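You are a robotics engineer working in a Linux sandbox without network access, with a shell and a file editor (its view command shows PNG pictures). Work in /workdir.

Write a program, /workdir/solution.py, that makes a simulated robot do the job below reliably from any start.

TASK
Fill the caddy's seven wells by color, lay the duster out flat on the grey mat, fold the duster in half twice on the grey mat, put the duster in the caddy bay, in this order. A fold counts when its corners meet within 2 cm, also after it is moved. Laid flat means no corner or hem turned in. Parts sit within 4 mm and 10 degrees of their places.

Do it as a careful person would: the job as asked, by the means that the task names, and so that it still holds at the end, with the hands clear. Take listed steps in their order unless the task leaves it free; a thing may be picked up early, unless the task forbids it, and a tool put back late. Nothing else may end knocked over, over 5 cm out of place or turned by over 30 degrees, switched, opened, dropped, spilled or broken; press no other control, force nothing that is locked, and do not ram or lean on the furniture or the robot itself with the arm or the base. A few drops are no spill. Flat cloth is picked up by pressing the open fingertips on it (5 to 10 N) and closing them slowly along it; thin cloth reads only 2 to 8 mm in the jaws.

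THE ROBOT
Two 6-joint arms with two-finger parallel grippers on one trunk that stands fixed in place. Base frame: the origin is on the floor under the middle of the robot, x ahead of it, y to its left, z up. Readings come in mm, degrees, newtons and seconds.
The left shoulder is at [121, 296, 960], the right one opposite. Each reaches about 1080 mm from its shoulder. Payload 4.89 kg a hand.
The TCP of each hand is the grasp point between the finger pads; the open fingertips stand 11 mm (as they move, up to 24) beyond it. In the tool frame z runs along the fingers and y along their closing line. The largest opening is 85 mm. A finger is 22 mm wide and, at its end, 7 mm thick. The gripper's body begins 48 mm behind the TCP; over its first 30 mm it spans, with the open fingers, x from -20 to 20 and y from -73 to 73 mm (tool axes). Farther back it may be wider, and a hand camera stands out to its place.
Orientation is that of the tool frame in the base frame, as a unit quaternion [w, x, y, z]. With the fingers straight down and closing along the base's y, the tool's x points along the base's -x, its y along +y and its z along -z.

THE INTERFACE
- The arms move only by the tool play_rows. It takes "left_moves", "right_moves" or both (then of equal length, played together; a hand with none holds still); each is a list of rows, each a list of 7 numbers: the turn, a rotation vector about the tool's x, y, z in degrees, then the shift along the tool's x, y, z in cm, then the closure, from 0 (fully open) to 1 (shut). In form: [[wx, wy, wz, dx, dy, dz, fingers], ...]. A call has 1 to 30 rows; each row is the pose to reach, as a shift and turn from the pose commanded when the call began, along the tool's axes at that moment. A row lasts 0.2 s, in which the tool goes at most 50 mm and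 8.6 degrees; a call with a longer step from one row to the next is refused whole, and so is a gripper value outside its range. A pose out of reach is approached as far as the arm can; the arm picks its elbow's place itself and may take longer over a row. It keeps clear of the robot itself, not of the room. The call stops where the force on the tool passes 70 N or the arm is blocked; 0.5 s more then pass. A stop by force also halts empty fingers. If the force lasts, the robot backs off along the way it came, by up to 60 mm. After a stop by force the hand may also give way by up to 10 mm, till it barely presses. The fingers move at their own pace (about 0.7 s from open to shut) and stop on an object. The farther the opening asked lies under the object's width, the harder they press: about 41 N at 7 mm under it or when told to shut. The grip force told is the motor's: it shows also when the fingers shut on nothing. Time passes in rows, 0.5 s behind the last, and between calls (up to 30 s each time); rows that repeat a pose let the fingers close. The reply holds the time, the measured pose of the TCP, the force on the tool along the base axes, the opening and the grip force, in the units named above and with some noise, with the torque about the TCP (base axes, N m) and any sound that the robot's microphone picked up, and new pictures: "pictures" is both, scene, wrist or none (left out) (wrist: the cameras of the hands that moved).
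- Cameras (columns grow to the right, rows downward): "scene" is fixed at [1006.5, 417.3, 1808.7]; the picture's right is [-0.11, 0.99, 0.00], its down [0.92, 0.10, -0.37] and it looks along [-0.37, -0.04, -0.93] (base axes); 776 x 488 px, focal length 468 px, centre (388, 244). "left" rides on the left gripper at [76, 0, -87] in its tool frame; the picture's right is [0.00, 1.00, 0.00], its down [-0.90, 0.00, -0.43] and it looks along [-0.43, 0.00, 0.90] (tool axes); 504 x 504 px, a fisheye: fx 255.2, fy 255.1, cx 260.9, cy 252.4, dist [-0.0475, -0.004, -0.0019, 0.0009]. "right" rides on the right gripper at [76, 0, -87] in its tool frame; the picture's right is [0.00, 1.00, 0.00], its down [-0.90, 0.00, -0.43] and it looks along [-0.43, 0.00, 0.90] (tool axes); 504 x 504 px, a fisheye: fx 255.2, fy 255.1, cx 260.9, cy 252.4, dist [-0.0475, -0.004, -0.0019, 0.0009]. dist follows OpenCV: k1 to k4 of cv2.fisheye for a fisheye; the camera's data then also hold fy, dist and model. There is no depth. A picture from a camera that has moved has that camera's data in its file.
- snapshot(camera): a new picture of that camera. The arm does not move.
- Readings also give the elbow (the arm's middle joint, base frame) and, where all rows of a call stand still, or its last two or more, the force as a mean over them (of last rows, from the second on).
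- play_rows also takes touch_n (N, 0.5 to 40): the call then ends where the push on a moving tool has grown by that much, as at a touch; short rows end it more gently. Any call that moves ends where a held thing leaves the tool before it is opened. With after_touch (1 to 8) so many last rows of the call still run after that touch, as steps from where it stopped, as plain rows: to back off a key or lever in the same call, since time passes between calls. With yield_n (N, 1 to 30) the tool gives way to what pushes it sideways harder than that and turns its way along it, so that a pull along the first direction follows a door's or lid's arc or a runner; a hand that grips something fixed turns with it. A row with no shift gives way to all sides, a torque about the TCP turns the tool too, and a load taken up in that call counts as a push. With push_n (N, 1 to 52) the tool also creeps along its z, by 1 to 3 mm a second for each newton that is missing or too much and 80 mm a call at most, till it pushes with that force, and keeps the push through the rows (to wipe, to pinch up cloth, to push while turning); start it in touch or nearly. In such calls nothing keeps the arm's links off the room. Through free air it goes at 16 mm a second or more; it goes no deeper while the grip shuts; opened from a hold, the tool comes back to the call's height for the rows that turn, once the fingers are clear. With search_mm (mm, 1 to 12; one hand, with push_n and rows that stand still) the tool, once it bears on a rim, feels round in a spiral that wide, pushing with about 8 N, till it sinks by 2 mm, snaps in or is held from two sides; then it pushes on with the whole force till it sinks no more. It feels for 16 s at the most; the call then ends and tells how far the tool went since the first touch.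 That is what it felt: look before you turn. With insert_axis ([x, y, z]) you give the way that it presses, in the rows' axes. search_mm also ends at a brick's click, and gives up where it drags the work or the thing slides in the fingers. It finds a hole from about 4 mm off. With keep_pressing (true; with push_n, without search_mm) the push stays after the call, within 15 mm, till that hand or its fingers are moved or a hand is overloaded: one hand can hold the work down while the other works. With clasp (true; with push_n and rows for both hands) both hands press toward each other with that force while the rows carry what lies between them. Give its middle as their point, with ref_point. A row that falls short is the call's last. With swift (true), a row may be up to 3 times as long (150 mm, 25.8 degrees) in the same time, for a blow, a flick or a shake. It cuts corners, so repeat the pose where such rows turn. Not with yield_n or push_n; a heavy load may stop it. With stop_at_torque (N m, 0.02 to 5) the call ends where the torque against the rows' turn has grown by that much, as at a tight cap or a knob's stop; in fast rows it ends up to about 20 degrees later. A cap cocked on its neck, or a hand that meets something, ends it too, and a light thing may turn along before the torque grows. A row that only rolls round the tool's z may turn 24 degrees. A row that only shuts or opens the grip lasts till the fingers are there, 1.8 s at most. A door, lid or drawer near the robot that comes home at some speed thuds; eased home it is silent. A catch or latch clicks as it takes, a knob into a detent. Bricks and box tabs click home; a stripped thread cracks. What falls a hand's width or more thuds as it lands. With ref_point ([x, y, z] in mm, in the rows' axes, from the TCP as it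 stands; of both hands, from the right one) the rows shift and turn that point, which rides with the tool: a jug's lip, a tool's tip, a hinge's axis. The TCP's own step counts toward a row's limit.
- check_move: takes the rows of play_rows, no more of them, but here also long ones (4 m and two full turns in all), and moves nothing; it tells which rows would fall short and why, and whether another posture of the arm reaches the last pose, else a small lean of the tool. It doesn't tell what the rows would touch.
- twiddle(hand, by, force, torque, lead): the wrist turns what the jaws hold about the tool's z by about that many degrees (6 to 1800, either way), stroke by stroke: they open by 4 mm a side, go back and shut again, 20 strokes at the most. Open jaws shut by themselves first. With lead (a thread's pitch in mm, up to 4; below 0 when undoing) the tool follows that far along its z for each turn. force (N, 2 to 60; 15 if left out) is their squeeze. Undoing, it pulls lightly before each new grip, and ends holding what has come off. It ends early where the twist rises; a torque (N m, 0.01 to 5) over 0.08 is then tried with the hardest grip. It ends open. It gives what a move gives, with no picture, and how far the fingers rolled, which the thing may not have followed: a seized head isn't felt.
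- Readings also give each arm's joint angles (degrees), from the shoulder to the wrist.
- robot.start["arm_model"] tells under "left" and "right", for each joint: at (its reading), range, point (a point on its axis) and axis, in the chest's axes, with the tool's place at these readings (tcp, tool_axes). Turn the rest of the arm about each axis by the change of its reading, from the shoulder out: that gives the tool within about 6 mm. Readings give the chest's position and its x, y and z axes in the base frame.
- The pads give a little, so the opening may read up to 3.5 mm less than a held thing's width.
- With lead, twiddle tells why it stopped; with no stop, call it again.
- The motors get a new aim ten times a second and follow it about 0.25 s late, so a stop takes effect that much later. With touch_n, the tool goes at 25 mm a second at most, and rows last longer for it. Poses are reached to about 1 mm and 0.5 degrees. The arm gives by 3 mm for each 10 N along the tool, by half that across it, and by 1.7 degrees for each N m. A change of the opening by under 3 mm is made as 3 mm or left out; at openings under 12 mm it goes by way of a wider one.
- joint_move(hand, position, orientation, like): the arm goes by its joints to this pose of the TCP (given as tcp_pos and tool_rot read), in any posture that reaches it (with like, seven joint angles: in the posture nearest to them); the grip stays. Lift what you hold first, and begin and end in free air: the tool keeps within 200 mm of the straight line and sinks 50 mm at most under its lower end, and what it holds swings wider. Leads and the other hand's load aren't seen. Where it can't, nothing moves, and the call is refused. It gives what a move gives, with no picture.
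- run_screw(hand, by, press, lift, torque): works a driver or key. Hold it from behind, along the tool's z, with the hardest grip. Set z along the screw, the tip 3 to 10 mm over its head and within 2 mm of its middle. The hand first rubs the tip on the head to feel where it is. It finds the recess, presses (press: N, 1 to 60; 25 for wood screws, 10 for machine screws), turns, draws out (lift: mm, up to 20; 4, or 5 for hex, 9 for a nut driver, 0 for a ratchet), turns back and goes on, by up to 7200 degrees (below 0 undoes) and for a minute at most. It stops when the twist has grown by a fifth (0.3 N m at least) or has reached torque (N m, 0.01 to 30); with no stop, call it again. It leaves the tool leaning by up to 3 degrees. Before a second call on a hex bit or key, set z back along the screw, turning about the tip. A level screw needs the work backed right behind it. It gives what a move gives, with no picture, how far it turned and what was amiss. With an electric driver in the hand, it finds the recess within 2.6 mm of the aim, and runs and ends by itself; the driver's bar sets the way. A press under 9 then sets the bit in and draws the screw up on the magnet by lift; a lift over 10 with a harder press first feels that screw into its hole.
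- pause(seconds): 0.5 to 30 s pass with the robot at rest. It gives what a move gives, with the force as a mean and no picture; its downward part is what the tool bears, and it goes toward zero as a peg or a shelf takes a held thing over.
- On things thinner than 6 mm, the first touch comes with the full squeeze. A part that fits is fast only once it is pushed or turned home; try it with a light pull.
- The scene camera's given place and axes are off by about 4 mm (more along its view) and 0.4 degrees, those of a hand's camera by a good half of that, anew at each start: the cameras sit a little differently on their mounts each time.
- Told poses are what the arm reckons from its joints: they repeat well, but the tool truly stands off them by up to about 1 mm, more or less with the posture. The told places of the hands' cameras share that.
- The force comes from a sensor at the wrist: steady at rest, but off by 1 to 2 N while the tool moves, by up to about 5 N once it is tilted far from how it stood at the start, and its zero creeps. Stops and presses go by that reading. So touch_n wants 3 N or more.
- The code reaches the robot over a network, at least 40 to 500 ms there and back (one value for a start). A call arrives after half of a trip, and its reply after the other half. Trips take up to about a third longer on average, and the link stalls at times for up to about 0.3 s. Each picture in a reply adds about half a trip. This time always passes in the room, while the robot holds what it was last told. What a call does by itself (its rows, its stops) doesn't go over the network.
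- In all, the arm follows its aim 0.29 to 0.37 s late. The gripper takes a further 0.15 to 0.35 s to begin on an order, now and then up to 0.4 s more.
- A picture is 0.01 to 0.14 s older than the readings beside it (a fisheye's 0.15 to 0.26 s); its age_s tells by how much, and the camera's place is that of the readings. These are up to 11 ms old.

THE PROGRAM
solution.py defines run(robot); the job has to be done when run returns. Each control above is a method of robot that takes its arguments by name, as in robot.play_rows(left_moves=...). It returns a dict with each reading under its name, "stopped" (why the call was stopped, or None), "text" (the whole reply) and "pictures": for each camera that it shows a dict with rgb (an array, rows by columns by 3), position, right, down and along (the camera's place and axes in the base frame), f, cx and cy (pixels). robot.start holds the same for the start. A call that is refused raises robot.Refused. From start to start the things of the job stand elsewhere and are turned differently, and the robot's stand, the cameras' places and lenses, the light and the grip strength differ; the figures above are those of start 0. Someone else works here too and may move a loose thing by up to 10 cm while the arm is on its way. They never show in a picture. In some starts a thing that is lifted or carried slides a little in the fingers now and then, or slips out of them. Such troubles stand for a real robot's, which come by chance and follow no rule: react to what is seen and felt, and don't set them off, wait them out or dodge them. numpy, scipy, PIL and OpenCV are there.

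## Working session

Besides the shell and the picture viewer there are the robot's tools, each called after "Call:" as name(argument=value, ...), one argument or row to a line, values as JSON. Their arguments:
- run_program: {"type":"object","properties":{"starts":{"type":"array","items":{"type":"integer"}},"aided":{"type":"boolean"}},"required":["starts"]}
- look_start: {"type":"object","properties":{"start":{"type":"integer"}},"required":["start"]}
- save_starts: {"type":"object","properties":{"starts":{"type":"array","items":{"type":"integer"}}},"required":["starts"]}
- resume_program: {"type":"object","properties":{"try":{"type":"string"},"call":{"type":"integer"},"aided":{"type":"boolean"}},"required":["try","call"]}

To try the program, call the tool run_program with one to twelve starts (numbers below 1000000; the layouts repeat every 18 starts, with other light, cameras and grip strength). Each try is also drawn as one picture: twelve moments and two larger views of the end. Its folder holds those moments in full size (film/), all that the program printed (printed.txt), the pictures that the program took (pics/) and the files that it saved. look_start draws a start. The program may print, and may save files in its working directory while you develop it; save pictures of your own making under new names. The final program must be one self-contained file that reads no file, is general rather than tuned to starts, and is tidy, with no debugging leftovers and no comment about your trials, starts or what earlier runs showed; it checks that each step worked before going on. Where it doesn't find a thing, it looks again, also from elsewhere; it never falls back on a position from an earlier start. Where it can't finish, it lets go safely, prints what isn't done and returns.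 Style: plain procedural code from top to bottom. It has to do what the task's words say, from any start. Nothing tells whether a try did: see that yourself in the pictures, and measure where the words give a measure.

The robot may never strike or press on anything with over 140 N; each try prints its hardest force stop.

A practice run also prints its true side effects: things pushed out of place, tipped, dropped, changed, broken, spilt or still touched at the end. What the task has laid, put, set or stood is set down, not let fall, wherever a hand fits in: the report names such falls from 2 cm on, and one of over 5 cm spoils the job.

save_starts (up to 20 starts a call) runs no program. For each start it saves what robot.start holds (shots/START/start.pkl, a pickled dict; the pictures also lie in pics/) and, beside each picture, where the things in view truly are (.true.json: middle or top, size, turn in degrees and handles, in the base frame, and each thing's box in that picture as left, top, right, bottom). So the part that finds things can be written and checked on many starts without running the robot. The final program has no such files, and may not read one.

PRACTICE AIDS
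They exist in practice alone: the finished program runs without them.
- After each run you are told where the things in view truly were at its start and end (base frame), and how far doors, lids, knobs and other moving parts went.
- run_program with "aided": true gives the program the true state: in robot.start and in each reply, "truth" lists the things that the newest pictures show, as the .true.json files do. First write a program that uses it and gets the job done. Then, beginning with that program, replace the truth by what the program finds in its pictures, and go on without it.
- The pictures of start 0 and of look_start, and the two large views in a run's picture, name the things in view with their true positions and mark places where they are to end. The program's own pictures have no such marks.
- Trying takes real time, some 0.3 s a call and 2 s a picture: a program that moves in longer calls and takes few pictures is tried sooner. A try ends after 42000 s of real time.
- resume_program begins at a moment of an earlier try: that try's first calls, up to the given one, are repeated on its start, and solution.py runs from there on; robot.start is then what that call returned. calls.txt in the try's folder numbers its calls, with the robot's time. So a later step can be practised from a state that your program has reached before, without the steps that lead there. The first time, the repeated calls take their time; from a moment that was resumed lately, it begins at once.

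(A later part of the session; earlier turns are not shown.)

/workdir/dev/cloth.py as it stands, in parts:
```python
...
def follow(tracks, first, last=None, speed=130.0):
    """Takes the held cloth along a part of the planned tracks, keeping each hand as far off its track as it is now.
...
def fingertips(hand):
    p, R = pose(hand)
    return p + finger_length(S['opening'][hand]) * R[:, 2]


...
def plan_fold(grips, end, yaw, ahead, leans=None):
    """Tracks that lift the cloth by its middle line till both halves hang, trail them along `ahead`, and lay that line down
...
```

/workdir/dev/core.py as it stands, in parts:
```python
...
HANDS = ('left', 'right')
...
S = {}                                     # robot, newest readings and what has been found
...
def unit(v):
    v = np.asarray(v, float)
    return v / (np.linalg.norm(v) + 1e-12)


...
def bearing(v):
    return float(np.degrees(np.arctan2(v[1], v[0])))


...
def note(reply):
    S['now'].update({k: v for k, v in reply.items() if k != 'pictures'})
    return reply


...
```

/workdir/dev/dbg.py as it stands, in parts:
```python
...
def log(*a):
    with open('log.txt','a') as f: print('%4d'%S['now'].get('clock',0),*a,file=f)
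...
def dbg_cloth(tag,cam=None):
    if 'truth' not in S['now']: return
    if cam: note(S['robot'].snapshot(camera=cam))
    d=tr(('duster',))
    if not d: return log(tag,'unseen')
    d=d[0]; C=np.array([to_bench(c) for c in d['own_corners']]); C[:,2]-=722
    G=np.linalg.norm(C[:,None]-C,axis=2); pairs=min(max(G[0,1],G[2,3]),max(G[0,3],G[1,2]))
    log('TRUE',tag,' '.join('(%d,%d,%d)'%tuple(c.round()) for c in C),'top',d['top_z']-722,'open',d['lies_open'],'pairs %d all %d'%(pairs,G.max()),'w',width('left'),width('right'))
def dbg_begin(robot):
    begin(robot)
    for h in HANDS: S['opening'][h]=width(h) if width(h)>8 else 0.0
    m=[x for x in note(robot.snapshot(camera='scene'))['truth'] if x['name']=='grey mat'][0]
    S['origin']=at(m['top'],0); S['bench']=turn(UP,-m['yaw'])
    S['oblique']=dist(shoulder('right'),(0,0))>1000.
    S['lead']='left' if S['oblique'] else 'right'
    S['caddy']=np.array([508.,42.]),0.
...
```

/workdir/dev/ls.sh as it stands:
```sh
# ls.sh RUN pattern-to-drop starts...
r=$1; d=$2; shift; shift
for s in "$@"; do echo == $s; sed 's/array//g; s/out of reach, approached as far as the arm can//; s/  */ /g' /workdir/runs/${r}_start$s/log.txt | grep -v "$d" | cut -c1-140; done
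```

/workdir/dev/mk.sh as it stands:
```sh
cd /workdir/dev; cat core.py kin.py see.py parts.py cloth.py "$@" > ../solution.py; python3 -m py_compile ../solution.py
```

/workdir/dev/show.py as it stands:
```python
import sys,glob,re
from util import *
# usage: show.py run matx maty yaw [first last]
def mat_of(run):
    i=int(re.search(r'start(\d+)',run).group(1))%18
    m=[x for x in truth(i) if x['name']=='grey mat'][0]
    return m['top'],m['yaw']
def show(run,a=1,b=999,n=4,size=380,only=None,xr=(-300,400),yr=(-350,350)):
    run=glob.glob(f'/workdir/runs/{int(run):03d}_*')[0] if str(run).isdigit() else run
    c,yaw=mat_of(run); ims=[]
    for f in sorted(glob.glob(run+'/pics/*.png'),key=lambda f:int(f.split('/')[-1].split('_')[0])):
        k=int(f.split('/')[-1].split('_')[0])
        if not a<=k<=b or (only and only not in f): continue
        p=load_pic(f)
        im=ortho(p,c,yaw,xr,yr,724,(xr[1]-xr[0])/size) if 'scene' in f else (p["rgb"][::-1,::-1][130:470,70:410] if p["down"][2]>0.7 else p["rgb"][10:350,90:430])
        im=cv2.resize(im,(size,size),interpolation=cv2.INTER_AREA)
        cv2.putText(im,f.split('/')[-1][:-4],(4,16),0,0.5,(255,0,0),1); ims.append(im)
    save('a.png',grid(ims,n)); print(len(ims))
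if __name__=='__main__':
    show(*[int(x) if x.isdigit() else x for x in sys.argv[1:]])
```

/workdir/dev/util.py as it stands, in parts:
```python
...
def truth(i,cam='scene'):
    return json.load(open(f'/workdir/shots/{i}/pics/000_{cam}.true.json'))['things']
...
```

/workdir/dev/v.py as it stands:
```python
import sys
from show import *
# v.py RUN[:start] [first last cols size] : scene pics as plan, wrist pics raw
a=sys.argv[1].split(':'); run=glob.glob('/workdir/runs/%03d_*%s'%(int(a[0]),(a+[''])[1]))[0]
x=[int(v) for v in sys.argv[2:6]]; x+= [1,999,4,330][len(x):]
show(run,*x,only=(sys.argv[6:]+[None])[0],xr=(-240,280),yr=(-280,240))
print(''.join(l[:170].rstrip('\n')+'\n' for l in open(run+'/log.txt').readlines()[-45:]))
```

View /workdir/my/a.png

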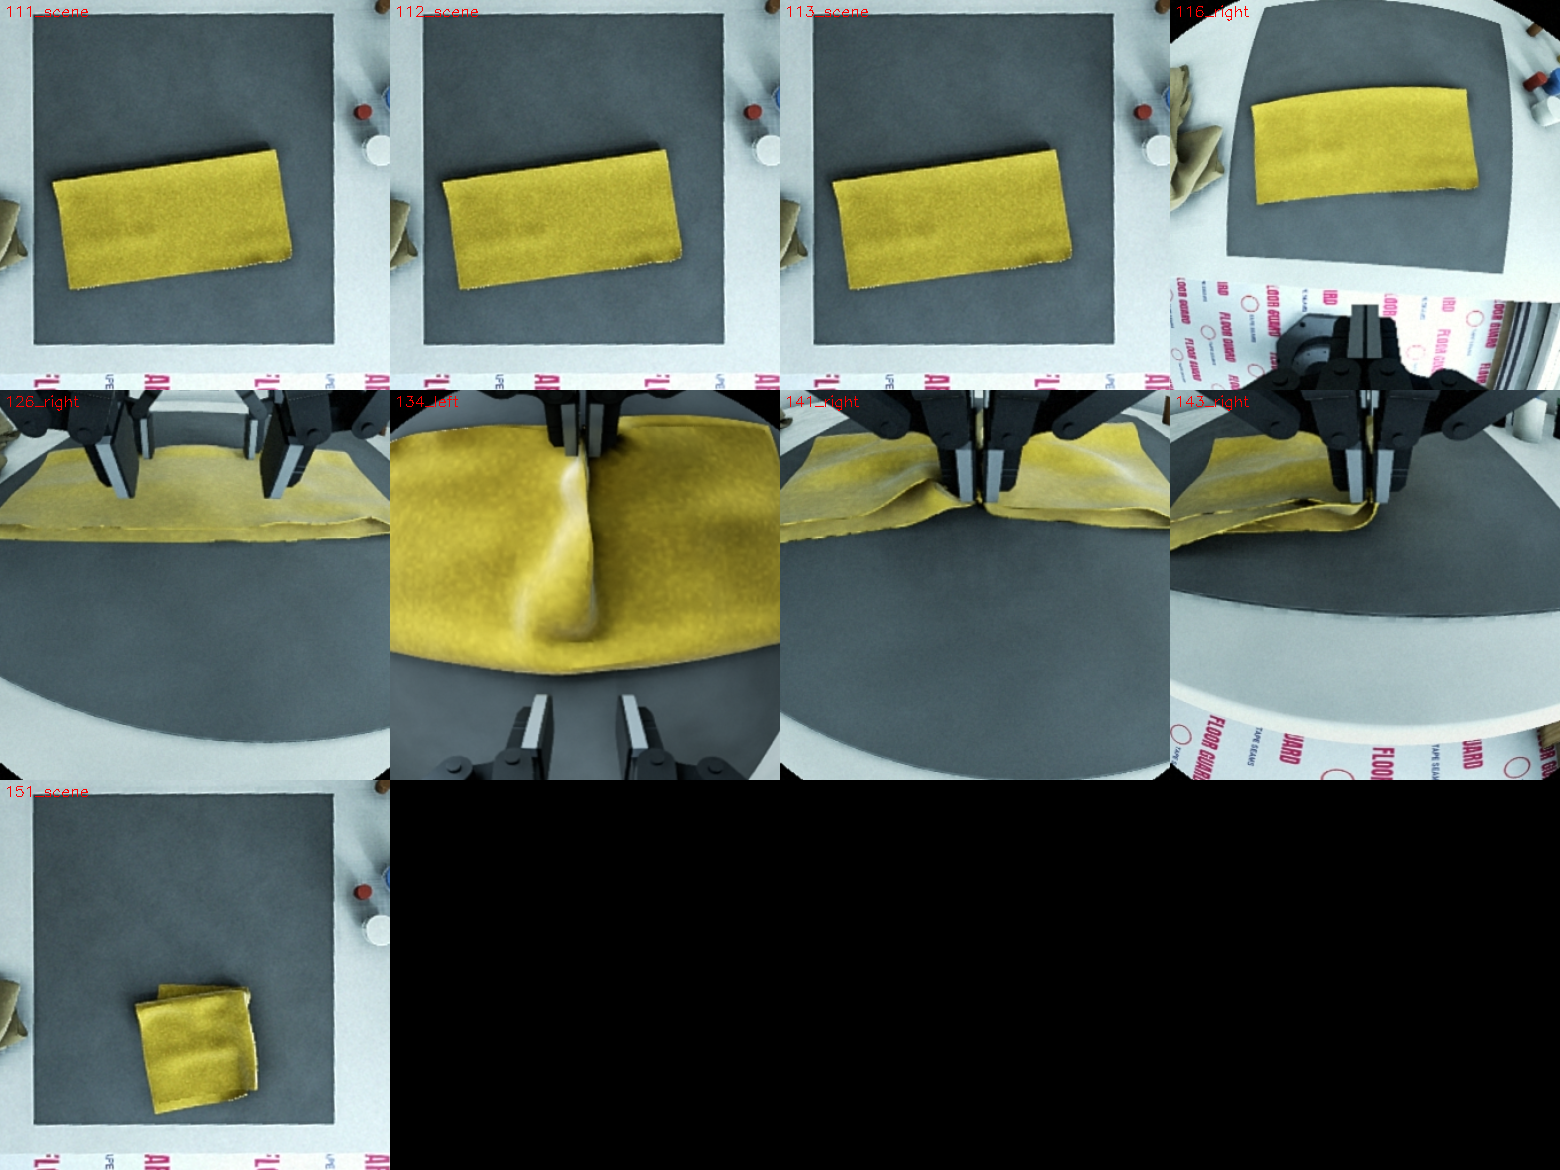

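```bash
cd /workdir/runs; for r in 02[9] 03[0-9] 04[0-9] 05[0-4]; do for d in ${r}_*; do [ -d $d ] || continue; echo "=== $d"; awk '/^def run/{p=1} p' $d/solution.py | grep -v 'dbg_begin\|^def run\|^$' | tr -s ' ' | tr '\n' ';' | cut -c1-420; echo; (cat $d/log.txt 2>/dev/null || cat $d/printed.txt) | tail -2 | cut -c1-170; done; done 2>/dev/null | head -150
```

```text
=== 029_start3
 setup(robot); h='right'; for xy,w,push,rows in (((95,-55),75,20,10),((-60,-55),75,10,14),((20,-90),50,25,8),((20,20),50,10,8)):; xy=np.array(xy,float); pinch({h:(xy,grip_rot(h,at(xy,722),0))},w,push,rows); move(h,(pose(h)[0]+35*UP,None),speed=60); corners('lift',h); move(h,(pose(h)[0]-30*UP,None),speed=60); release([h],w); park(h); corners('end');

 179 lift w 29.6 2.1 (-111,-123,1) (115,-97,5) (150,-87,7) (-143,-104,8) top 46.0 open 0.44
 188 end w 29.6 50.4 (-111,-123,1) (116,-98,4) (150,-87,6) (-143,-104,8) top 33.0 open 0.45
=== 030_start3
 setup(robot); h='right'; hem=np.array([150.,-40.]); f=np.array([-1.,0.]); bite=32; R=scoop(h,hem,f,bite); corners('scooped',h); a=hem+f*bite; span=298-2*bite; tip=lambda t,z:(tip_pose(at(a+f*span*t,722+z),R),R); move(h,tip(0.03,25),tip(0.2,70),speed=100); corners('1',h); move(h,tip(0.5,95),tip(0.8,70),speed=100); corners('2'); move(h,tip(0.97,30),tip(1,14),speed=100); corners('3',h); move(h,(None,None,40.,4),(None,N

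 132 open w 29.6 40.1 (-147,-106,1) (145,-98,4) (150,-94,3) (-144,-105,1) top 20.0 open 0.49
 149 end w 29.6 40.1 (-147,-106,1) (145,-98,4) (150,-94,3) (-144,-105,1) top 20.0 open 0.49
=== 031_start3
 setup(robot); h='right'; for hem,f,d,probe in (((150.,-40.),(-1.,0.),2.0,True),((-146.,-40.),(1.,0.),2.5,False)):; hem=np.array(hem); f=np.array(f); R=scoop2(h,hem,f,d=d,probe=probe); corners('scooped',h); move(h,(pose(h)[0]+35*UP,None),speed=60); corners('lift',h); move(h,(pose(h)[0]-25*UP-at(f*15,0),None),speed=60); release([h],30); park(h); corners('end');

 167 SHORT  ['reach, approached as far as the arm can: row 6 (row 6: joint 3 at its end (1 is at the shoulder); short by 8.0 mm and 0.0 degrees)']
 171 end w 29.6 30.4 (-128,-133,1) (160,-86,4) (152,-95,5) (-142,-97,4) top 20.0 open 0.49
=== 032_start3
 setup(robot); h='right'; O=np.array([2.,30.]); watch('left',(0,-20),35.); R=grip_rot(h,at(O,722),0); pinch({h:(O,R)},50.,8.); corners('pinched',h); corners('pinched','left'); tip=lambda x,y,z:(tip_pose(at(O+[x,y],722+z),R),R); move(h,tip(0,-10,60),speed=80); corners('60','left'); move(h,tip(0,-40,140),speed=80); corners('140','left'); move(h,tip(-40,-70,235),speed=80); corners('235','left'); move(h,tip(-40,-70,190),

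 139 down w 85.1 2.5 (-5,-62,2) (27,-106,1) (52,-90,1) (-15,-64,4) top 39.0 open 0.22
 146 end w 85.1 30.4 (-5,-62,1) (27,-106,1) (52,-90,1) (-15,-64,4) top 32.0 open 0.24
=== 033_start3
 setup(robot); h='right'; M=np.array([128.,34.]); watch('left',(0,-20),50.); R=grip_rot(h,at(M,722),0); pinch({h:(M,R)},50.,8.); corners('pinched',h); tip=lambda x,y,z:(tip_pose(at(M+[x,y],722+z),R),R); move(h,tip(-8,0,40),tip(-50,0,100),speed=80); corners('1','left'); move(h,tip(-128,-10,125),speed=80); corners('2','left'); move(h,tip(-200,-5,95),speed=80); corners('3','left'); move(h,tip(-240,0,40),tip(-250,0,16),s

 145 rel w 85.1 30.0 (-134,-101,2) (20,-11,11) (34,-18,7) (-139,-104,1) top 27.0 open 0.27
 149 end w 85.1 30.0 (-134,-101,2) (20,-11,11) (34,-18,7) (-139,-104,1) top 27.0 open 0.27
=== 034_start3
 setup(robot); C=corners('start'); E=[C[0]+unit(C[3]-C[0])*145,C[1]+unit(C[2]-C[1])*145]; u=unit(E[1]-E[0]); cl=bearing(u)+90; f=heading(cl); T={'left':E[0]+u*25,'right':E[1]-u*25}; pinch({h:(T[h],grip_rot(h,at(T[h],722),cl)) for h in HANDS}); carry([({h:at(T[h],722+60) for h in HANDS},cl),({h:at(T[h]-f*100,722+165) for h in HANDS},cl)]); carry([({h:at(T[h]-f*(100-d),722+z) for h in HANDS},cl) for d,z in ((30,125),(1

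 111 fold1 w 30.0 30.0 (-99,-172,1) (180,-85,6) (183,-85,5) (-67,54,1) top 37.0 open 0.53
 116 N [ 47.49 -89.91] O [58.74 24.53]
=== 035_start3
 setup(robot); C=corners('start'); E=[C[0]+unit(C[3]-C[0])*144,C[1]+unit(C[2]-C[1])*144]; u=unit(E[1]-E[0]); cl=bearing(u)+90; f=heading(cl); T={'left':E[0]+u*25,'right':E[1]-u*25}; pinch({h:(T[h],grip_rot(h,at(T[h],722),cl)) for h in HANDS},42.,7.); carry([({h:at(T[h],722+60) for h in HANDS},cl),({h:at(T[h]-f*100,722+165) for h in HANDS},cl)]); carry([({h:at(T[h]-f*(100-d),722+z) for h in HANDS},cl) for d,z in ((30,

 107 fold1 w 29.6 30.0 (-149,-112,1) (146,-104,4) (152,-105,4) (-146,-111,1) top 16.0 open 0.5
 112 N [   0.93 -115.5 ] O [-2.57 32.46]
=== 036_start3
 setup(robot); f=heading(91.); N=np.array([0.9,-115.5]); O=np.array([-2.6,32.5]); h='right'; R=tool_rot(bearing(f),30.); tip=lambda d,z,w=45.:(tip_pose(at(N+f*(d+9.5),722+z),R,w),R,w); move(h,tip(8,20),(*tip(8,5),3)); move(h,(None,None,None,5),push_n=5.); log('pressed',pose(h)[0]-tip(8,0)[0],force(h)); snap(h); p=pose(h)[0]; move(h,(p+at(f*18,0),R,None,6),(None,None,None,2),push_n=5.); corners('slid',h); move(h,(*tip

 122 lifted w 29.6 45.2 (-143,-114,1) (137,-104,4) (149,-106,4) (-138,-114,1) top 15.0 open 0.48
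 122 [   0.73 -105.5 ]
=== 037_start3
 setup(robot); f=heading(91.); N=np.array([0.9,-115.5]); O=np.array([-2.6,32.5]); h='right'; R=tool_rot(bearing(f),30.); pinch({h:(N+f*(8+9.5),R)},45.,8.); corners('pinched',h); p=pose(h)[0]; move(h,(p+25*UP,R,None,3),(None,None,None,3)); corners('25',h); move(h,(p+60*UP,R,None,3),(None,None,None,3)); corners('60',h);

 128 25 w 29.6 2.1 (-128,-128,1) (123,-119,4) (152,-105,4) (-139,-113,6) top 36.0 open 0.49
 130 60 w 29.6 2.1 (-104,-145,1) (97,-132,1) (152,-105,5) (-139,-113,6) top 76.0 open 0.49
=== 038_start3
 setup(robot); f=heading(91.); N=np.array([0.9,-115.5]); O=np.array([-2.6,32.5]); h='right'; R=tool_rot(bearing(f),30.); Ro=tool_rot(bearing(f)+180,0.); if margin('left',tip_pose(at(O,722),Ro),Ro)<0: Ro=tool_rot(bearing(f),0.); log(posture('left',tip_pose(at(O,722),Ro),Ro)[:2]); pinch({'left':(O-f*10,Ro),h:(N+f*(8+9.5),R)},45.,8.); corners('pinched',h); carry2([(0,0,50)]); corners('50',h); carry2([(-50,-20,50)]); cor

 142 down w 2.1 1.5 (-65,-146,1) (-47,-151,1) (-20,-30,1) (-114,-27,4) top 37.0 open 0.3
 155 end w 30.0 29.6 (-69,-145,1) (-47,-151,1) (-20,-30,1) (-113,-26,8) top 34.0 open 0.32
=== 039_start3
 setup(robot); f=heading(91.); N=np.array([0.9,-115.5]); O=np.array([-2.6,32.5]); h='right'; R=tool_rot(bearing(f),30.); Ro=tool_rot(bearing(f)+180,0.); travel(h,tip_pose(at(N-f*10,722+45),R,70),R,70.); pinch({'left':(O-f*10,Ro)},50.,8.); corners('pinched',h); p=pose('left')[0]; for z in (25,50,70,90,110):; move('left',(p+at(-f*(139-np.sqrt(139**2-z*z)),z),Ro,None,3),(None,None,None,2)); corners(z,h);

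 137 90 w 2.1 69.9 (-108,-96,3) (113,-81,4) (141,-76,9) (-132,-90,8) top 107.0 open 0.37
 139 110 w 2.1 69.9 (-90,-99,2) (102,-81,4) (134,-68,9) (-120,-85,8) top 126.0 open 0.32
=== 040_start3
 setup(robot); f=heading(91.); N=np.array([0.9,-115.5]); O=np.array([-2.6,32.5]); h='right'; R=tool_rot(bearing(f),30.); N=hem_at(snap(h),N,-f); log(N); P=tip_pose(at(N+f*(6+9.5),722),R,60.); move(h,(P+22*UP,R,60.),(P+6*UP,R,60.,3)); snap(h); if not move(h,(None,None,None,7),(None,None,0.,10),(None,None,None,2),push_n=8.): move(h,(None,None,0.,4),push_n=8.); corners('pinched',h); carry2([(0,0,50)]); corners('50',h); 

 155 down w 2.1 2.9 (-30,-165,2) (-17,-149,1) (-43,-156,1) (-44,-156,11) top 53.0 open 0.22
 169 end w 30.0 30.0 (-30,-165,2) (-17,-149,1) (-43,-156,1) (-44,-156,11) top 25.0 open 0.27
=== 041_start3
 setup(robot); f=heading(91.); N=np.array([0.9,-117.]); O=np.array([-2.6,32.5]); h='right'; R=tool_rot(bearing(f),30.); Ro=tool_rot(bearing(f)+180,0.); travel(h,tip_pose(at(N-f*10,722+45),R,70),R,70.); travel('left',tip_pose(at(O-f*50,722+40),Ro,70),Ro,70.); O=hem_at(look('left'),O,f,728.); log(O); pinch({'left':(O+f*3,Ro)},50.,8.); corners('pinched',h); snap('left'); p=pose('left')[0]; for z in (25,50):; move('left'

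 137 25 w 0.0 69.9 (-137,-101,2) (132,-87,4) (151,-94,8) (-145,-103,3) top 31.0 open 0.46
 139 50 w 0.0 69.9 (-137,-101,2) (132,-87,4) (151,-94,8) (-145,-103,3) top 29.0 open 0.47
=== 042_start3
 setup(robot); f=heading(91.); N=np.array([0.9,-117.]); O=np.array([-2.6,34.5]); h='right'; g='left'; R=tool_rot(bearing(f),30.); Ro=tool_rot(bearing(f)+180,0.); travel(h,tip_pose(at(N,722+25),R,60),R,60.); P=tip_pose(at(O-f*36,722),Ro,70); travel(g,P+50*UP,Ro,70.); move(g,(P+20*UP,),(P+6*UP,None,None,3)); move(g,(None,None,None,6),push_n=5.); corners('pressed',h); log(hem_at(snap(h),N,-f)); move(g,(pose(g)[0]+at(f*1

 141 N shut w 69.9 10.4 (-127,-120,1) (116,-119,4) (125,-125,4) (-119,-129,4) top 30.0 open 0.47
 143 N up w 69.9 10.1 (-125,-122,2) (109,-121,5) (120,-126,7) (-119,-129,3) top 49.0 open 0.46
=== 043_start3
 setup(robot); S['opening']['right']=0.; f=heading(91.); O=np.array([-2.6,34.5]); h='right'; g='left'; Ro=tool_rot(bearing(f)+180,0.); move(h,(pose(h)[0]-20*UP,)); O=hem_at(look(g),O,f,730.); log(O); pinch({g:(O-f*12,Ro)},40.,8.); corners('pinched',h); move(g,(pose(g)[0]+10*UP,)); carry2([(0,0,40)]); corners('50',h); snap(g); carry2([(-50,-10,50)]); corners('100',h); carry2([(-50,-10,65)]); corners('165',h); snap('le

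 166 down w 2.1 10.1 (-63,-111,1) (-17,-124,1) (-23,-30,1) (-106,-7,2) top 37.0 open 0.28
 179 end w 30.0 29.6 (-67,-112,1) (-17,-124,1) (-23,-30,1) (-107,-7,4) top 36.0 open 0.3
=== 044_start3
 setup(robot); h='right'; g='left'; watch(g,(40,-90),70.); O=hem_at(snap('scene'),np.array([85.,-20.]),heading(50.),730.); log(O); d=heading(48.); P=O-d*22; R=grip_rot(h,at(P,722),48+90.); pinch({h:(P,R)},36.,8.); corners('pinched',g); tip=lambda s,z:(tip_pose(at(P+d*s,722+z),R),R); move(h,tip(-10,60),tip(-40,120),speed=80); corners('120',g); move(h,tip(-100,220),speed=80); corners('220',g); move(h,tip(-110,190),tip(

 204 rel w 85.1 29.6 (18,-150,1) (46,-128,1) (17,-90,4) (-36,-102,8) top 37.0 open 0.24
 208 end w 85.1 29.6 (18,-150,1) (46,-128,1) (17,-90,4) (-36,-102,8) top 37.0 open 0.24
=== 045_start3
 setup(robot); f=heading(91.); O=np.array([-2.6,34.5]); h='right'; g='left'; Ro=tool_rot(bearing(f)+180,0.); S['opening'][h]=0.; for k in range(3):; if width(h)<5: break; move(h,(None,None,24.,2),(pose(h)[0]+[3,0,0],None,24.,3),push_n=8.); snap(h); shut(h,4); move(h,(pose(h)[0]+10*UP,None,None,2),(None,None,None,3)); corners('again',h); move(h,(pose(h)[0]-10*UP,None,None,2)); move(h,(pose(h)[0]+10*UP,None,None,2)); O

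 170 down w 2.5 2.9 (-42,-148,2) (8,-151,1) (-37,-150,1) (-42,-148,1) top 39.0 open 0.24
 183 end w 30.4 30.0 (-43,-148,3) (7,-151,1) (-37,-150,1) (-42,-148,2) top 32.0 open 0.26
=== 046_start3
 setup(robot); h='right'; g='left'; C=corners('start'); c=(C[1]+C[2])/2+[2,0]; d=heading(136.); watch(g,c,30.); R=tool_rot(136.,0.); P=tip_pose(at(c+d*25,722),R,82.); travel(h,P+60*UP,R,82.); move(h,(P+20*UP,),(P+5*UP,None,None,3)); move(h,(None,None,None,6),push_n=4.); snap(h); log(pose(h)[0]-P); for w in (60,40,20,0):; move(h,(None,None,w,4),(None,None,None,2),push_n=4.); corners(w,h); p=pose(h)[0]; move(h,(p+at(d*

 142 up w 85.1 2.9 (-116,-132,1) (137,-89,81) (138,-90,72) (-118,-127,1) top 81.0 open 0.42
 144 up w 85.1 2.9 (-92,-132,1) (108,-61,162) (109,-62,153) (-94,-127,1) top 162.0 open 0.34
=== 047_start3
 setup(robot); f=heading(91.); N=np.array([0.9,-117.]); O=np.array([-2.6,34.5]); h='right'; g='left'; R=tool_rot(bearing(f),30.); Ro=tool_rot(bearing(f)+180,0.); travel(h,tip_pose(at(N,722+25),R,56),R,56.); P=tip_pose(at(O-f*40,722),Ro,80); travel(g,P+50*UP,Ro,80.); move(g,(P+20*UP,),(P+6*UP,None,None,3)); move(g,(None,None,None,6),push_n=5.); move(g,(pose(g)[0]+at(f*13,0),None,None,5),(None,None,None,2),push_n=5.); 

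 153 SHORT  ['d out of reach, approached as far as the arm can: row 1 (row 1: the arm would meet the other arm; short by 8.0 mm and 0.0 degrees)']
 153 105 w 80.8 2.9 (-65,-139,4) (60,-133,12) (73,-140,10) (-62,-143,5) top 111.0 open 0.36
=== 048_start3
 setup(robot); f=heading(91.); O=np.array([-2.6,34.5]); h='right'; g='left'; Ro=tool_rot(bearing(f)+180,0.); O=hem_at(look(g),O,f,735.); log(O,pose(h)[0]); P=tip_pose(at(O-f*16,722),Ro,50.); move(g,(P+60*UP,Ro,50.),(P+6*UP,None,None,6)); snap(g); move(g,(None,None,0.,8),(None,None,None,4)); corners('O shut',g); move(g,(at(pose(g)[0],P[2]+85),)); corners('85',h); carry2([(-30,-5,20)]); carry2([(-70,-10,60)]); corners(

 201 down w 2.5 2.9 (-46,-111,1) (4,-80,2) (-33,-91,1) (-46,-117,1) top 66.0 open 0.2
 215 end w 30.4 29.6 (-48,-112,1) (4,-80,2) (-34,-91,1) (-46,-116,1) top 54.0 open 0.22
=== 049_start3
 setup(robot); f=heading(91.); N=np.array([0.9,-117.]); O=np.array([-2.6,34.5]); h='right'; g='left'; R=tool_rot(bearing(f),30.); Ro=tool_rot(bearing(f)+180,0.); if width(h)<10:; O=hem_at(look(g),O,f,730.); log(O); move(h,(pose(h)[0]-15*UP,)); pinch({g:(O-f*12,Ro)},28.,8.); move(g,(pose(g)[0]+at(f*4,5),)); else:; travel(h,tip_pose(at(N,722+25),R,56),R,56.); pinch({g:(O-f*12+[2,0],Ro)},28.,8.); corners('O',h); move(g,

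 167 down w 1.5 2.9 (-47,-140,2) (-34,-126,0) (-48,-131,1) (-46,-148,3) top 37.0 open 0.24
 181 end w 30.4 30.0 (-48,-140,1) (-34,-126,0) (-49,-131,1) (-46,-148,2) top 22.0 open 0.27
=== 050_start3
 setup(robot); f=heading(91.); N=np.array([0.9,-117.]); O=np.array([-2.6,34.5]); h='right'; g='left'; R=tool_rot(bearing(f),30.); Ro=tool_rot(bearing(f)+180,0.); if width(h)<10:; O=hem_at(look(g),O,f,730.); log(O); move(h,(pose(h)[0]-15*UP,)); pinch({g:(O-f*12,Ro)},28.,8.); move(g,(pose(g)[0]+at(f*4,5),)); else:; travel(h,tip_pose(at(N,722+25),R,56),R,56.); pinch({g:(O-f*12+[2,0],Ro)},28.,8.); corners('O',h); move(g,

 150 down w 0.0 10.8 (-53,-152,2) (-43,-130,16) (117,-130,9) (-126,-122,7) top 45.0 open 0.29
 164 end w 29.6 30.4 (-53,-152,2) (-45,-128,17) (116,-131,10) (-126,-122,7) top 40.0 open 0.3
=== 051_start3
 setup(robot); h='right'; g='left'; C=corners('start'); T=(C[0]+C[3])/2; watch(g,(-40,-90),95.,300.); p,R=pose(h); c=(p+R[:,2]*23.5)[:2]; u=unit(T-c); L=dist(T,c); a=bearing(u); log(c,T,a,posture(h,p,R)[1]); def st(s,z,yaw,tilt):; R=tool_rot(yaw,tilt); return tip_pose(at(c+u*s*L+heading(a-90)*15,722+z),R),R; move(h,st(0.08,60,140,0),st(0.25,105,155,-5),st(0.5,125,a,-15),speed=100); corners('top',g); move(h,st(0.75,10

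 155 away w 85.1 40.1 (-117,-134,1) (-76,-128,37) (-87,-119,35) (-119,-127,1) top 45.0 open 0.22
 160 end w 85.1 40.1 (-117,-134,1) (-76,-128,37) (-87,-119,35) (-119,-127,1) top 45.0 open 0.22
=== 052_start3
 setup(robot); h='left'; g='right'; C=corners('start'); c=np.array([-49.,-146.]); d=heading(47.); watch(g,c+[60,60],135.,420.); R=tool_rot(47.,0.); w=78.; P=tip_pose(at(c-d*0,722),R,w); travel(h,P+60*UP,R,w); move(h,(P+20*UP,),(P+5*UP,None,None,3)); move(h,(None,None,None,6),push_n=4.); snap(h); move(h,(pose(h)[0]+at(d*40,0),None,None,10),(None,None,None,2),push_n=4.); corners('pushed',h); for w in (40,0):; move(h,(N

 223 rel w 50.4 84.7 (-47,-140,11) (-31,-126,0) (-39,-130,2) (-44,-142,11) top 46.0 open 0.18
 228 end w 50.4 84.7 (-47,-140,11) (-31,-126,0) (-39,-130,2) (-44,-142,11) top 46.0 open 0.18
=== 053_start3
 setup(robot); h='left'; g='right'; c=np.array([-46.,-134.]); d=heading(47.); D=at(d,0); p,R=pose(h); move(h,(p-D*15+UP*5,),(p-D*15+UP*50,)); R0=tool_rot(47.+90,0.); def st(w,z,roll):; R=turn(np.cross(UP,D),-roll)@R0; y=R[:,1]*np.sign(R[:,1]@D); pin=at(c+d*42,722+z); return tip_pose(pin-y*w/2+UP*(w+7)*np.sin(np.radians(roll)),R,w),R,w; travel(h,*st(56,50,6.)); move(h,st(56,20,6.),(*st(56,5,6.),3)); move(h,(None,None,

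 224 rel w 50.4 84.7 (-39,-130,6) (-30,-124,0) (-40,-121,1) (-34,-125,1) top 18.0 open 0.27
 229 end w 50.4 84.7 (-39,-130,6) (-30,-124,0) (-40,-121,1) (-34,-125,1) top 18.0 open 0.27
=== 054_start3
 setup(robot); h='right'; g='left'; pic=without_hand(look_from(h,np.array([25.,-70.]),960.,0.)); Q=four_corners(duster_outline(pic,726.)); log(Q); corners('start',h); k=np.argmax((Q+np.roll(Q,-1,0))[:,0]); a,b=Q[k],Q[(k+1)%4]; m=(a+b)/2; f=heading(bearing(b-a)+90); log(m,f); watch(g,m-[50,0],90.,330.); R=tool_rot(bearing(f)-90); w=52.; bite=30.; def st(w,z):; return tip_pose(at(m+f*(bite-w/2),722+z),R,w),R,w; travel(

 271 rel w 85.1 30.4 (20,-116,6) (40,-110,2) (31,-113,0) (25,-105,1) top 31.0 open 0.23
 274 end w 85.1 30.4 (20,-116,6) (40,-110,2) (31,-113,0) (25,-105,1) top 31.0 open 0.23
```

```bash
cd /workdir/dev; sed -n '98,115p' ../runs/072_start9/calls.txt | tr '\n' ';'; cat > e5.py <<'E'


def run(robot):
    dbg_begin(robot)
    S['opening']={h:0. for h in HANDS}
    far,near=np.array([-24.83,25.29]),np.array([-3.48,-123.65])
    loose,hem,other,crease='right',near,'left',far
    inward=unit(crease-hem)
    grips = {loose: (hem + 15.0 * inward, bearing(inward) - 90.0), other: (crease - 8.0 * inward, bearing(inward) - 90.0)}
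    tracks = plan_fold(grips, np.array([75.0, -100.0]), -86., 4., {loose: 30.0, other: 0.0})
    for k in range(1,10):
        follow(tracks,k,k+1)
        log(k,fingertips('left').round(),fingertips('right').round())
        dbg_cloth(k,'right')
E
sh mk.sh dbg.py e5.py
```

```text
98 271.4 s play_rows;99 273.8 s play_rows;100 274.0 s snapshot;101 276.1 s play_rows;102 278.5 s play_rows;103 287.6 s play_rows;104 289.4 s play_rows;105 290.5 s play_rows;106 290.8 s snapshot;107 297.4 s play_rows;108 297.7 s snapshot;109 301.8 s play_rows;110 303.4 s play_rows;111 304.9 s play_rows;112 306.3 s play_rows;113 311.4 s play_rows;114 314.2 s play_rows;115 314.5 s snapshot;
```

Call:
resume_program(
  try="072_start9",
  call=106,
  aided=true,
)

```text
start 9: the program crashed; ended at 291 s after 1 calls; force stops 0; side effects: tu cloth is still touched; picture: runs/074_start9/film.png
truly, at the start (base frame, mm): paint pot middle [837.0, -380.0, 746.0], turned 84.0 degrees; paint pot middle [1025.0, -562.0, 746.0], turned 155.0 degrees; paint pot middle [904.0, -407.0, 746.0], turned 91.0 degrees; wax stick middle [984.0, -450.0, 745.0], turned -4.0 degrees; wax stick middle [886.0, -360.0, 745.0], turned -100.0 degrees; wax stick middle [1026.0, -389.0, 745.0], turned -118.0 degrees; wax stick middle [878.0, -458.0, 745.0], turned -95.0 degrees; duster middle [693.0, -421.0, 735.0], its own corners [[646.0, -349.0, 721.0], [598.0, -427.0, 720.0], [822.0, -448.0, 721.0], [801.0, -345.0, 722.0]], 34% lying open; grey mat top [798.0, -125.0, 722.0], turned -90.0 degrees; caddy bay top [686.0, -633.0, 726.0], turned -90.0 degrees; touch-up caddy middle [748.0, -633.0, 738.0], turned -90.0 degrees; work shorts middle [768.0, 230.0, 746.0], its own corners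 (two of the hem, then the upper outer ends) [[845.0, 202.0, 721.0], [668.0, 194.0, 721.0], [779.0, 234.0, 741.0], [789.0, 205.0, 748.0]], the middle of its top edge [840.0, 189.0, 744.0], 21% lying open
truly, at the end (base frame, mm): paint pot middle [837.0, -380.0, 746.0], turned 84.0 degrees; paint pot middle [1025.0, -562.0, 746.0], turned 155.0 degrees; paint pot middle [904.0, -407.0, 746.0], turned 91.0 degrees; wax stick middle [984.0, -450.0, 745.0], turned -4.0 degrees; wax stick middle [886.0, -360.0, 745.0], turned -100.0 degrees; wax stick middle [1026.0, -389.0, 745.0], turned -118.0 degrees; wax stick middle [878.0, -458.0, 745.0], turned -95.0 degrees; duster middle [736.0, -114.0, 727.0], its own corners [[634.0, -14.0, 723.0], [675.0, -238.0, 723.0], [683.0, -237.0, 734.0], [646.0, -23.0, 728.0]], 43% lying open; caddy bay top [686.0, -633.0, 726.0], turned -90.0 degrees; work shorts middle [768.0, 230.0, 746.0], its own corners (two of the hem, then the upper outer ends) [[845.0, 202.0, 721.0], [668.0, 194.0, 721.0], [779.0, 234.0, 741.0], [789.0, 205.0, 748.0]], the middle of its top edge [840.0, 189.0, 744.0], 21% lying open
Traceback (most recent call last):
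  File "solution.py", line 1379, in run
    dbg_begin(robot)
    ~~~~~~~~~^^^^^^^
  File "solution.py", line 1370, in dbg_begin
    m=[x for x in note(robot.snapshot(camera='scene'))['truth'] if x['name']=='grey mat'][0]
      ~~~~~~~~~~~~~~~~~~~~~~~~~~~~~~~~~~~~~~~~~~~~~~~~~~~~~~~~~~~~~~~~~~~~~~~~~~~~~~~~~~~^^^
IndexError: list index out of range
```

```bash
cd /workdir; sh dev/ls.sh 074 'doubled' 9; cd dev; python3 v.py 74:9 143 999 5 320 right >/dev/null
```

```text
== 9sed: can't read /workdir/runs/074_start9/log.txt: No such file or directory
Traceback (most recent call last):
  File "/workdir/dev/v.py", line 6, in <module>
    show(run,*x,only=(sys.argv[6:]+[None])[0],xr=(-240,280),yr=(-280,240))
    ~~~~^^^^^^^^^^^^^^^^^^^^^^^^^^^^^^^^^^^^^^^^^^^^^^^^^^^^^^^^^^^^^^^^^^
  File "/workdir/dev/show.py", line 18, in show
    save('a.png',grid(ims,n)); print(len(ims))
                 ~~~~^^^^^^^
  File "/workdir/dev/util.py", line 30, in grid
    return np.vstack([np.hstack(ims[i:i+n]) for i in range(0,len(ims),n)])
           ~~~~~~~~~^^^^^^^^^^^^^^^^^^^^^^^^^^^^^^^^^^^^^^^^^^^^^^^^^^^^^^
ValueError: need at least one array to concatenate
```

View /workdir/my/a.png

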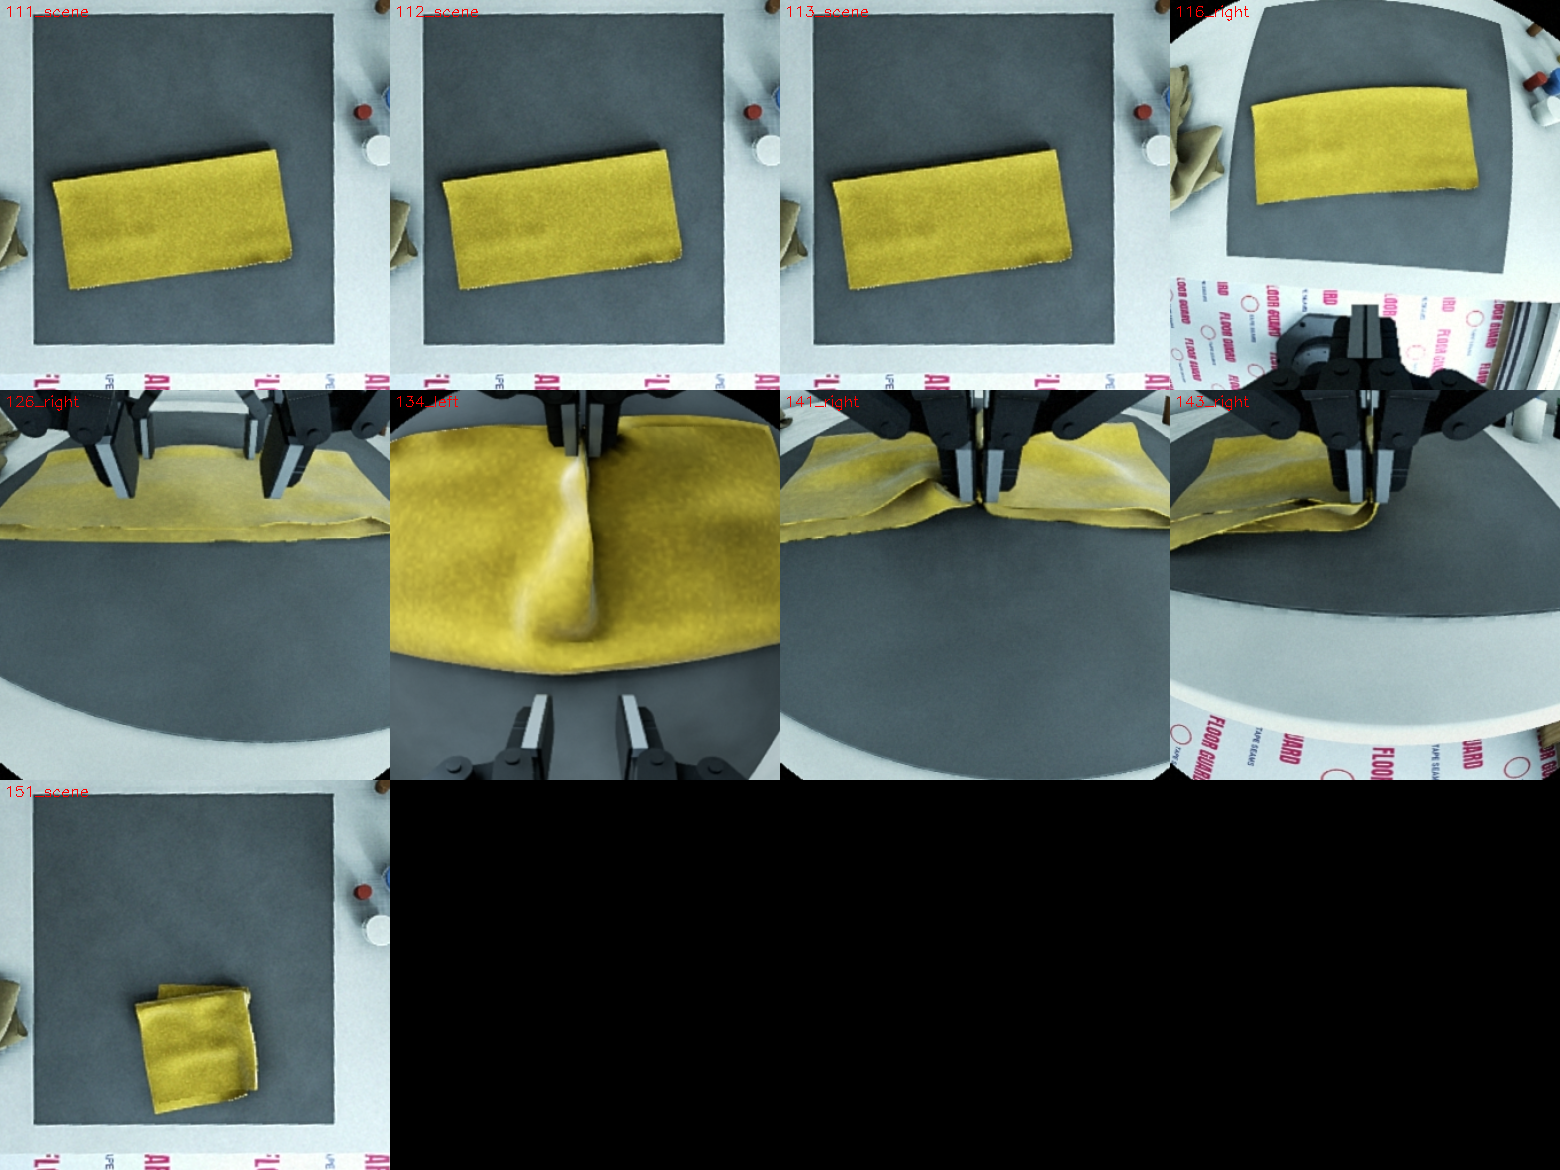

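```bash
cd /workdir/dev; python3 - <<'E'
from util import *
M=[[x for x in truth(i) if x['name']=='grey mat'][0] for i in range(18)]
s=open('dbg.py').read()
s=s.replace("def dbg_begin(robot):","MATS=%r\ndef dbg_begin(robot,start=None):"%[dict(top=m['top'],yaw=m['yaw']) for m in M])
s=s.replace("m=[x for x in note(robot.snapshot(camera='scene'))['truth'] if x['name']=='grey mat'][0]","m=MATS[start%18] if start is not None else [x for x in note(robot.snapshot(camera='scene'))['truth'] if x['name']=='grey mat'][0]")
open('dbg.py','w').write(s)
E
sed -i 's/dbg_begin(robot)/dbg_begin(robot,9)/' e5.py; sh mk.sh dbg.py e5.py
```

```text
(no output)
```

Call:
resume_program(
  try="072_start9",
  call=106,
  aided=true,
)

```text
start 9: the program ran to its end; ended at 310 s after 18 calls; force stops 0; side effects: tu cloth is still touched; picture: runs/075_start9/film.png
truly, at the start (base frame, mm): paint pot middle [837.0, -380.0, 746.0], turned 84.0 degrees; paint pot middle [1025.0, -562.0, 746.0], turned 155.0 degrees; paint pot middle [904.0, -407.0, 746.0], turned 91.0 degrees; wax stick middle [984.0, -450.0, 745.0], turned -4.0 degrees; wax stick middle [886.0, -360.0, 745.0], turned -100.0 degrees; wax stick middle [1026.0, -389.0, 745.0], turned -118.0 degrees; wax stick middle [878.0, -458.0, 745.0], turned -95.0 degrees; duster middle [693.0, -421.0, 735.0], its own corners [[646.0, -349.0, 721.0], [598.0, -427.0, 720.0], [822.0, -448.0, 721.0], [801.0, -345.0, 722.0]], 34% lying open; grey mat top [798.0, -125.0, 722.0], turned -90.0 degrees; caddy bay top [686.0, -633.0, 726.0], turned -90.0 degrees; touch-up caddy middle [748.0, -633.0, 738.0], turned -90.0 degrees; work shorts middle [768.0, 230.0, 746.0], its own corners (two of the hem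, then the upper outer ends) [[845.0, 202.0, 721.0], [668.0, 194.0, 721.0], [779.0, 234.0, 741.0], [789.0, 205.0, 748.0]], the middle of its top edge [840.0, 189.0, 744.0], 21% lying open
truly, at the end (base frame, mm): paint pot middle [837.0, -380.0, 746.0], turned 84.0 degrees; paint pot middle [1025.0, -562.0, 746.0], turned 155.0 degrees; paint pot middle [904.0, -407.0, 746.0], turned 91.0 degrees; wax stick middle [984.0, -450.0, 745.0], turned -4.0 degrees; wax stick middle [886.0, -360.0, 745.0], turned -100.0 degrees; wax stick middle [1026.0, -389.0, 745.0], turned -118.0 degrees; wax stick middle [878.0, -458.0, 745.0], turned -95.0 degrees; duster middle [686.0, -151.0, 728.0], its own corners [[593.0, -91.0, 723.0], [637.0, -107.0, 725.0], [620.0, -97.0, 723.0], [611.0, -95.0, 732.0]], 25% lying open; grey mat top [798.0, -125.0, 722.0], turned -90.0 degrees; caddy bay top [686.0, -633.0, 726.0], turned -90.0 degrees; work shorts middle [768.0, 230.0, 746.0], its own corners (two of the hem, then the upper outer ends) [[845.0, 202.0, 721.0], [668.0, 194.0, 721.0], [779.0, 234.0, 741.0], [789.0, 205.0, 748.0]], the middle of its top edge [840.0, 189.0, 744.0], 21% lying open; touch-up caddy middle [748.0, -633.0, 738.0], turned -90.0 degrees
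```

```bash
cd /workdir; sh dev/ls.sh 075 'doubled' 9; cd dev; python3 v.py 75:9 142 999 5 300 right >/dev/null
```

```text
== 9
 290 plan 0.0 0.0
 293 1 [-23. 18. 782.] [ -6. -108. 788.]
 293 TRUE 1 (-98,-161,1) (92,-127,1) (90,-118,12) (-89,-148,6) top 86.0 open 0.37 pairs 16 all 193 w 1.6 2.4
 295 2 [-63. 1. 890.] [ -47. -126. 896.]
 295 TRUE 2 (-73,-167,58) (-38,-142,56) (-20,-136,56) (-87,-141,61) top 194.0 open 0.12 pairs 29 all 67 w 1.6 2.4
 297 3 [-102. -18. 890.] [ -88. -143. 895.]
 297 TRUE 3 (-121,-184,58) (-92,-159,57) (-67,-155,54) (-133,-156,62) top 194.0 open 0.12 pairs 30 all 66 w 1.6 2.4
 299 4 [-140. -35. 891.] [-129. -162. 896.]
 299 TRUE 4 (-163,-201,59) (-136,-176,57) (-112,-172,54) (-175,-173,63) top 194.0 open 0.12 pairs 30 all 63 w 1.6 2.4
 300 5 [-179. -53. 890.] [-170. -179. 895.]
 300 TRUE 5 (-205,-218,59) (-177,-194,57) (-152,-190,54) (-216,-190,63) top 194.0 open 0.12 pairs 30 all 64 w 1.6 2.4
 302 6 [-164. -52. 864.] [-155. -179. 869.]
 302 TRUE 6 (-187,-217,32) (-152,-194,30) (-129,-190,29) (-198,-189,36) top 168.0 open 0.13 pairs 30 all 69 w 1.6 2.4
 304 7 [-94. -47. 840.] [ -85. -174. 845.]
 304 TRUE 7 (-122,-216,10) (-90,-187,10) (-67,-183,4) (-134,-193,17) top 144.0 open 0.14 pairs 26 all 68 w 1.6 2.4
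 307 8 [ 50. -36. 744.] [ 60. -163. 750.]
 307 TRUE 8 (-52,-209,1) (-33,-163,3) (-37,-180,1) (-48,-191,7) top 48.0 open 0.25 pairs 19 all 49 w 1.6 2.4
 309 9 [ 70. -35. 737.] [ 79. -162. 740.]
 309 TRUE 9 (-33,-205,1) (-18,-161,3) (-28,-178,1) (-30,-187,11) top 38.0 open 0.25 pairs 20 all 46 w 1.6 2.4
```

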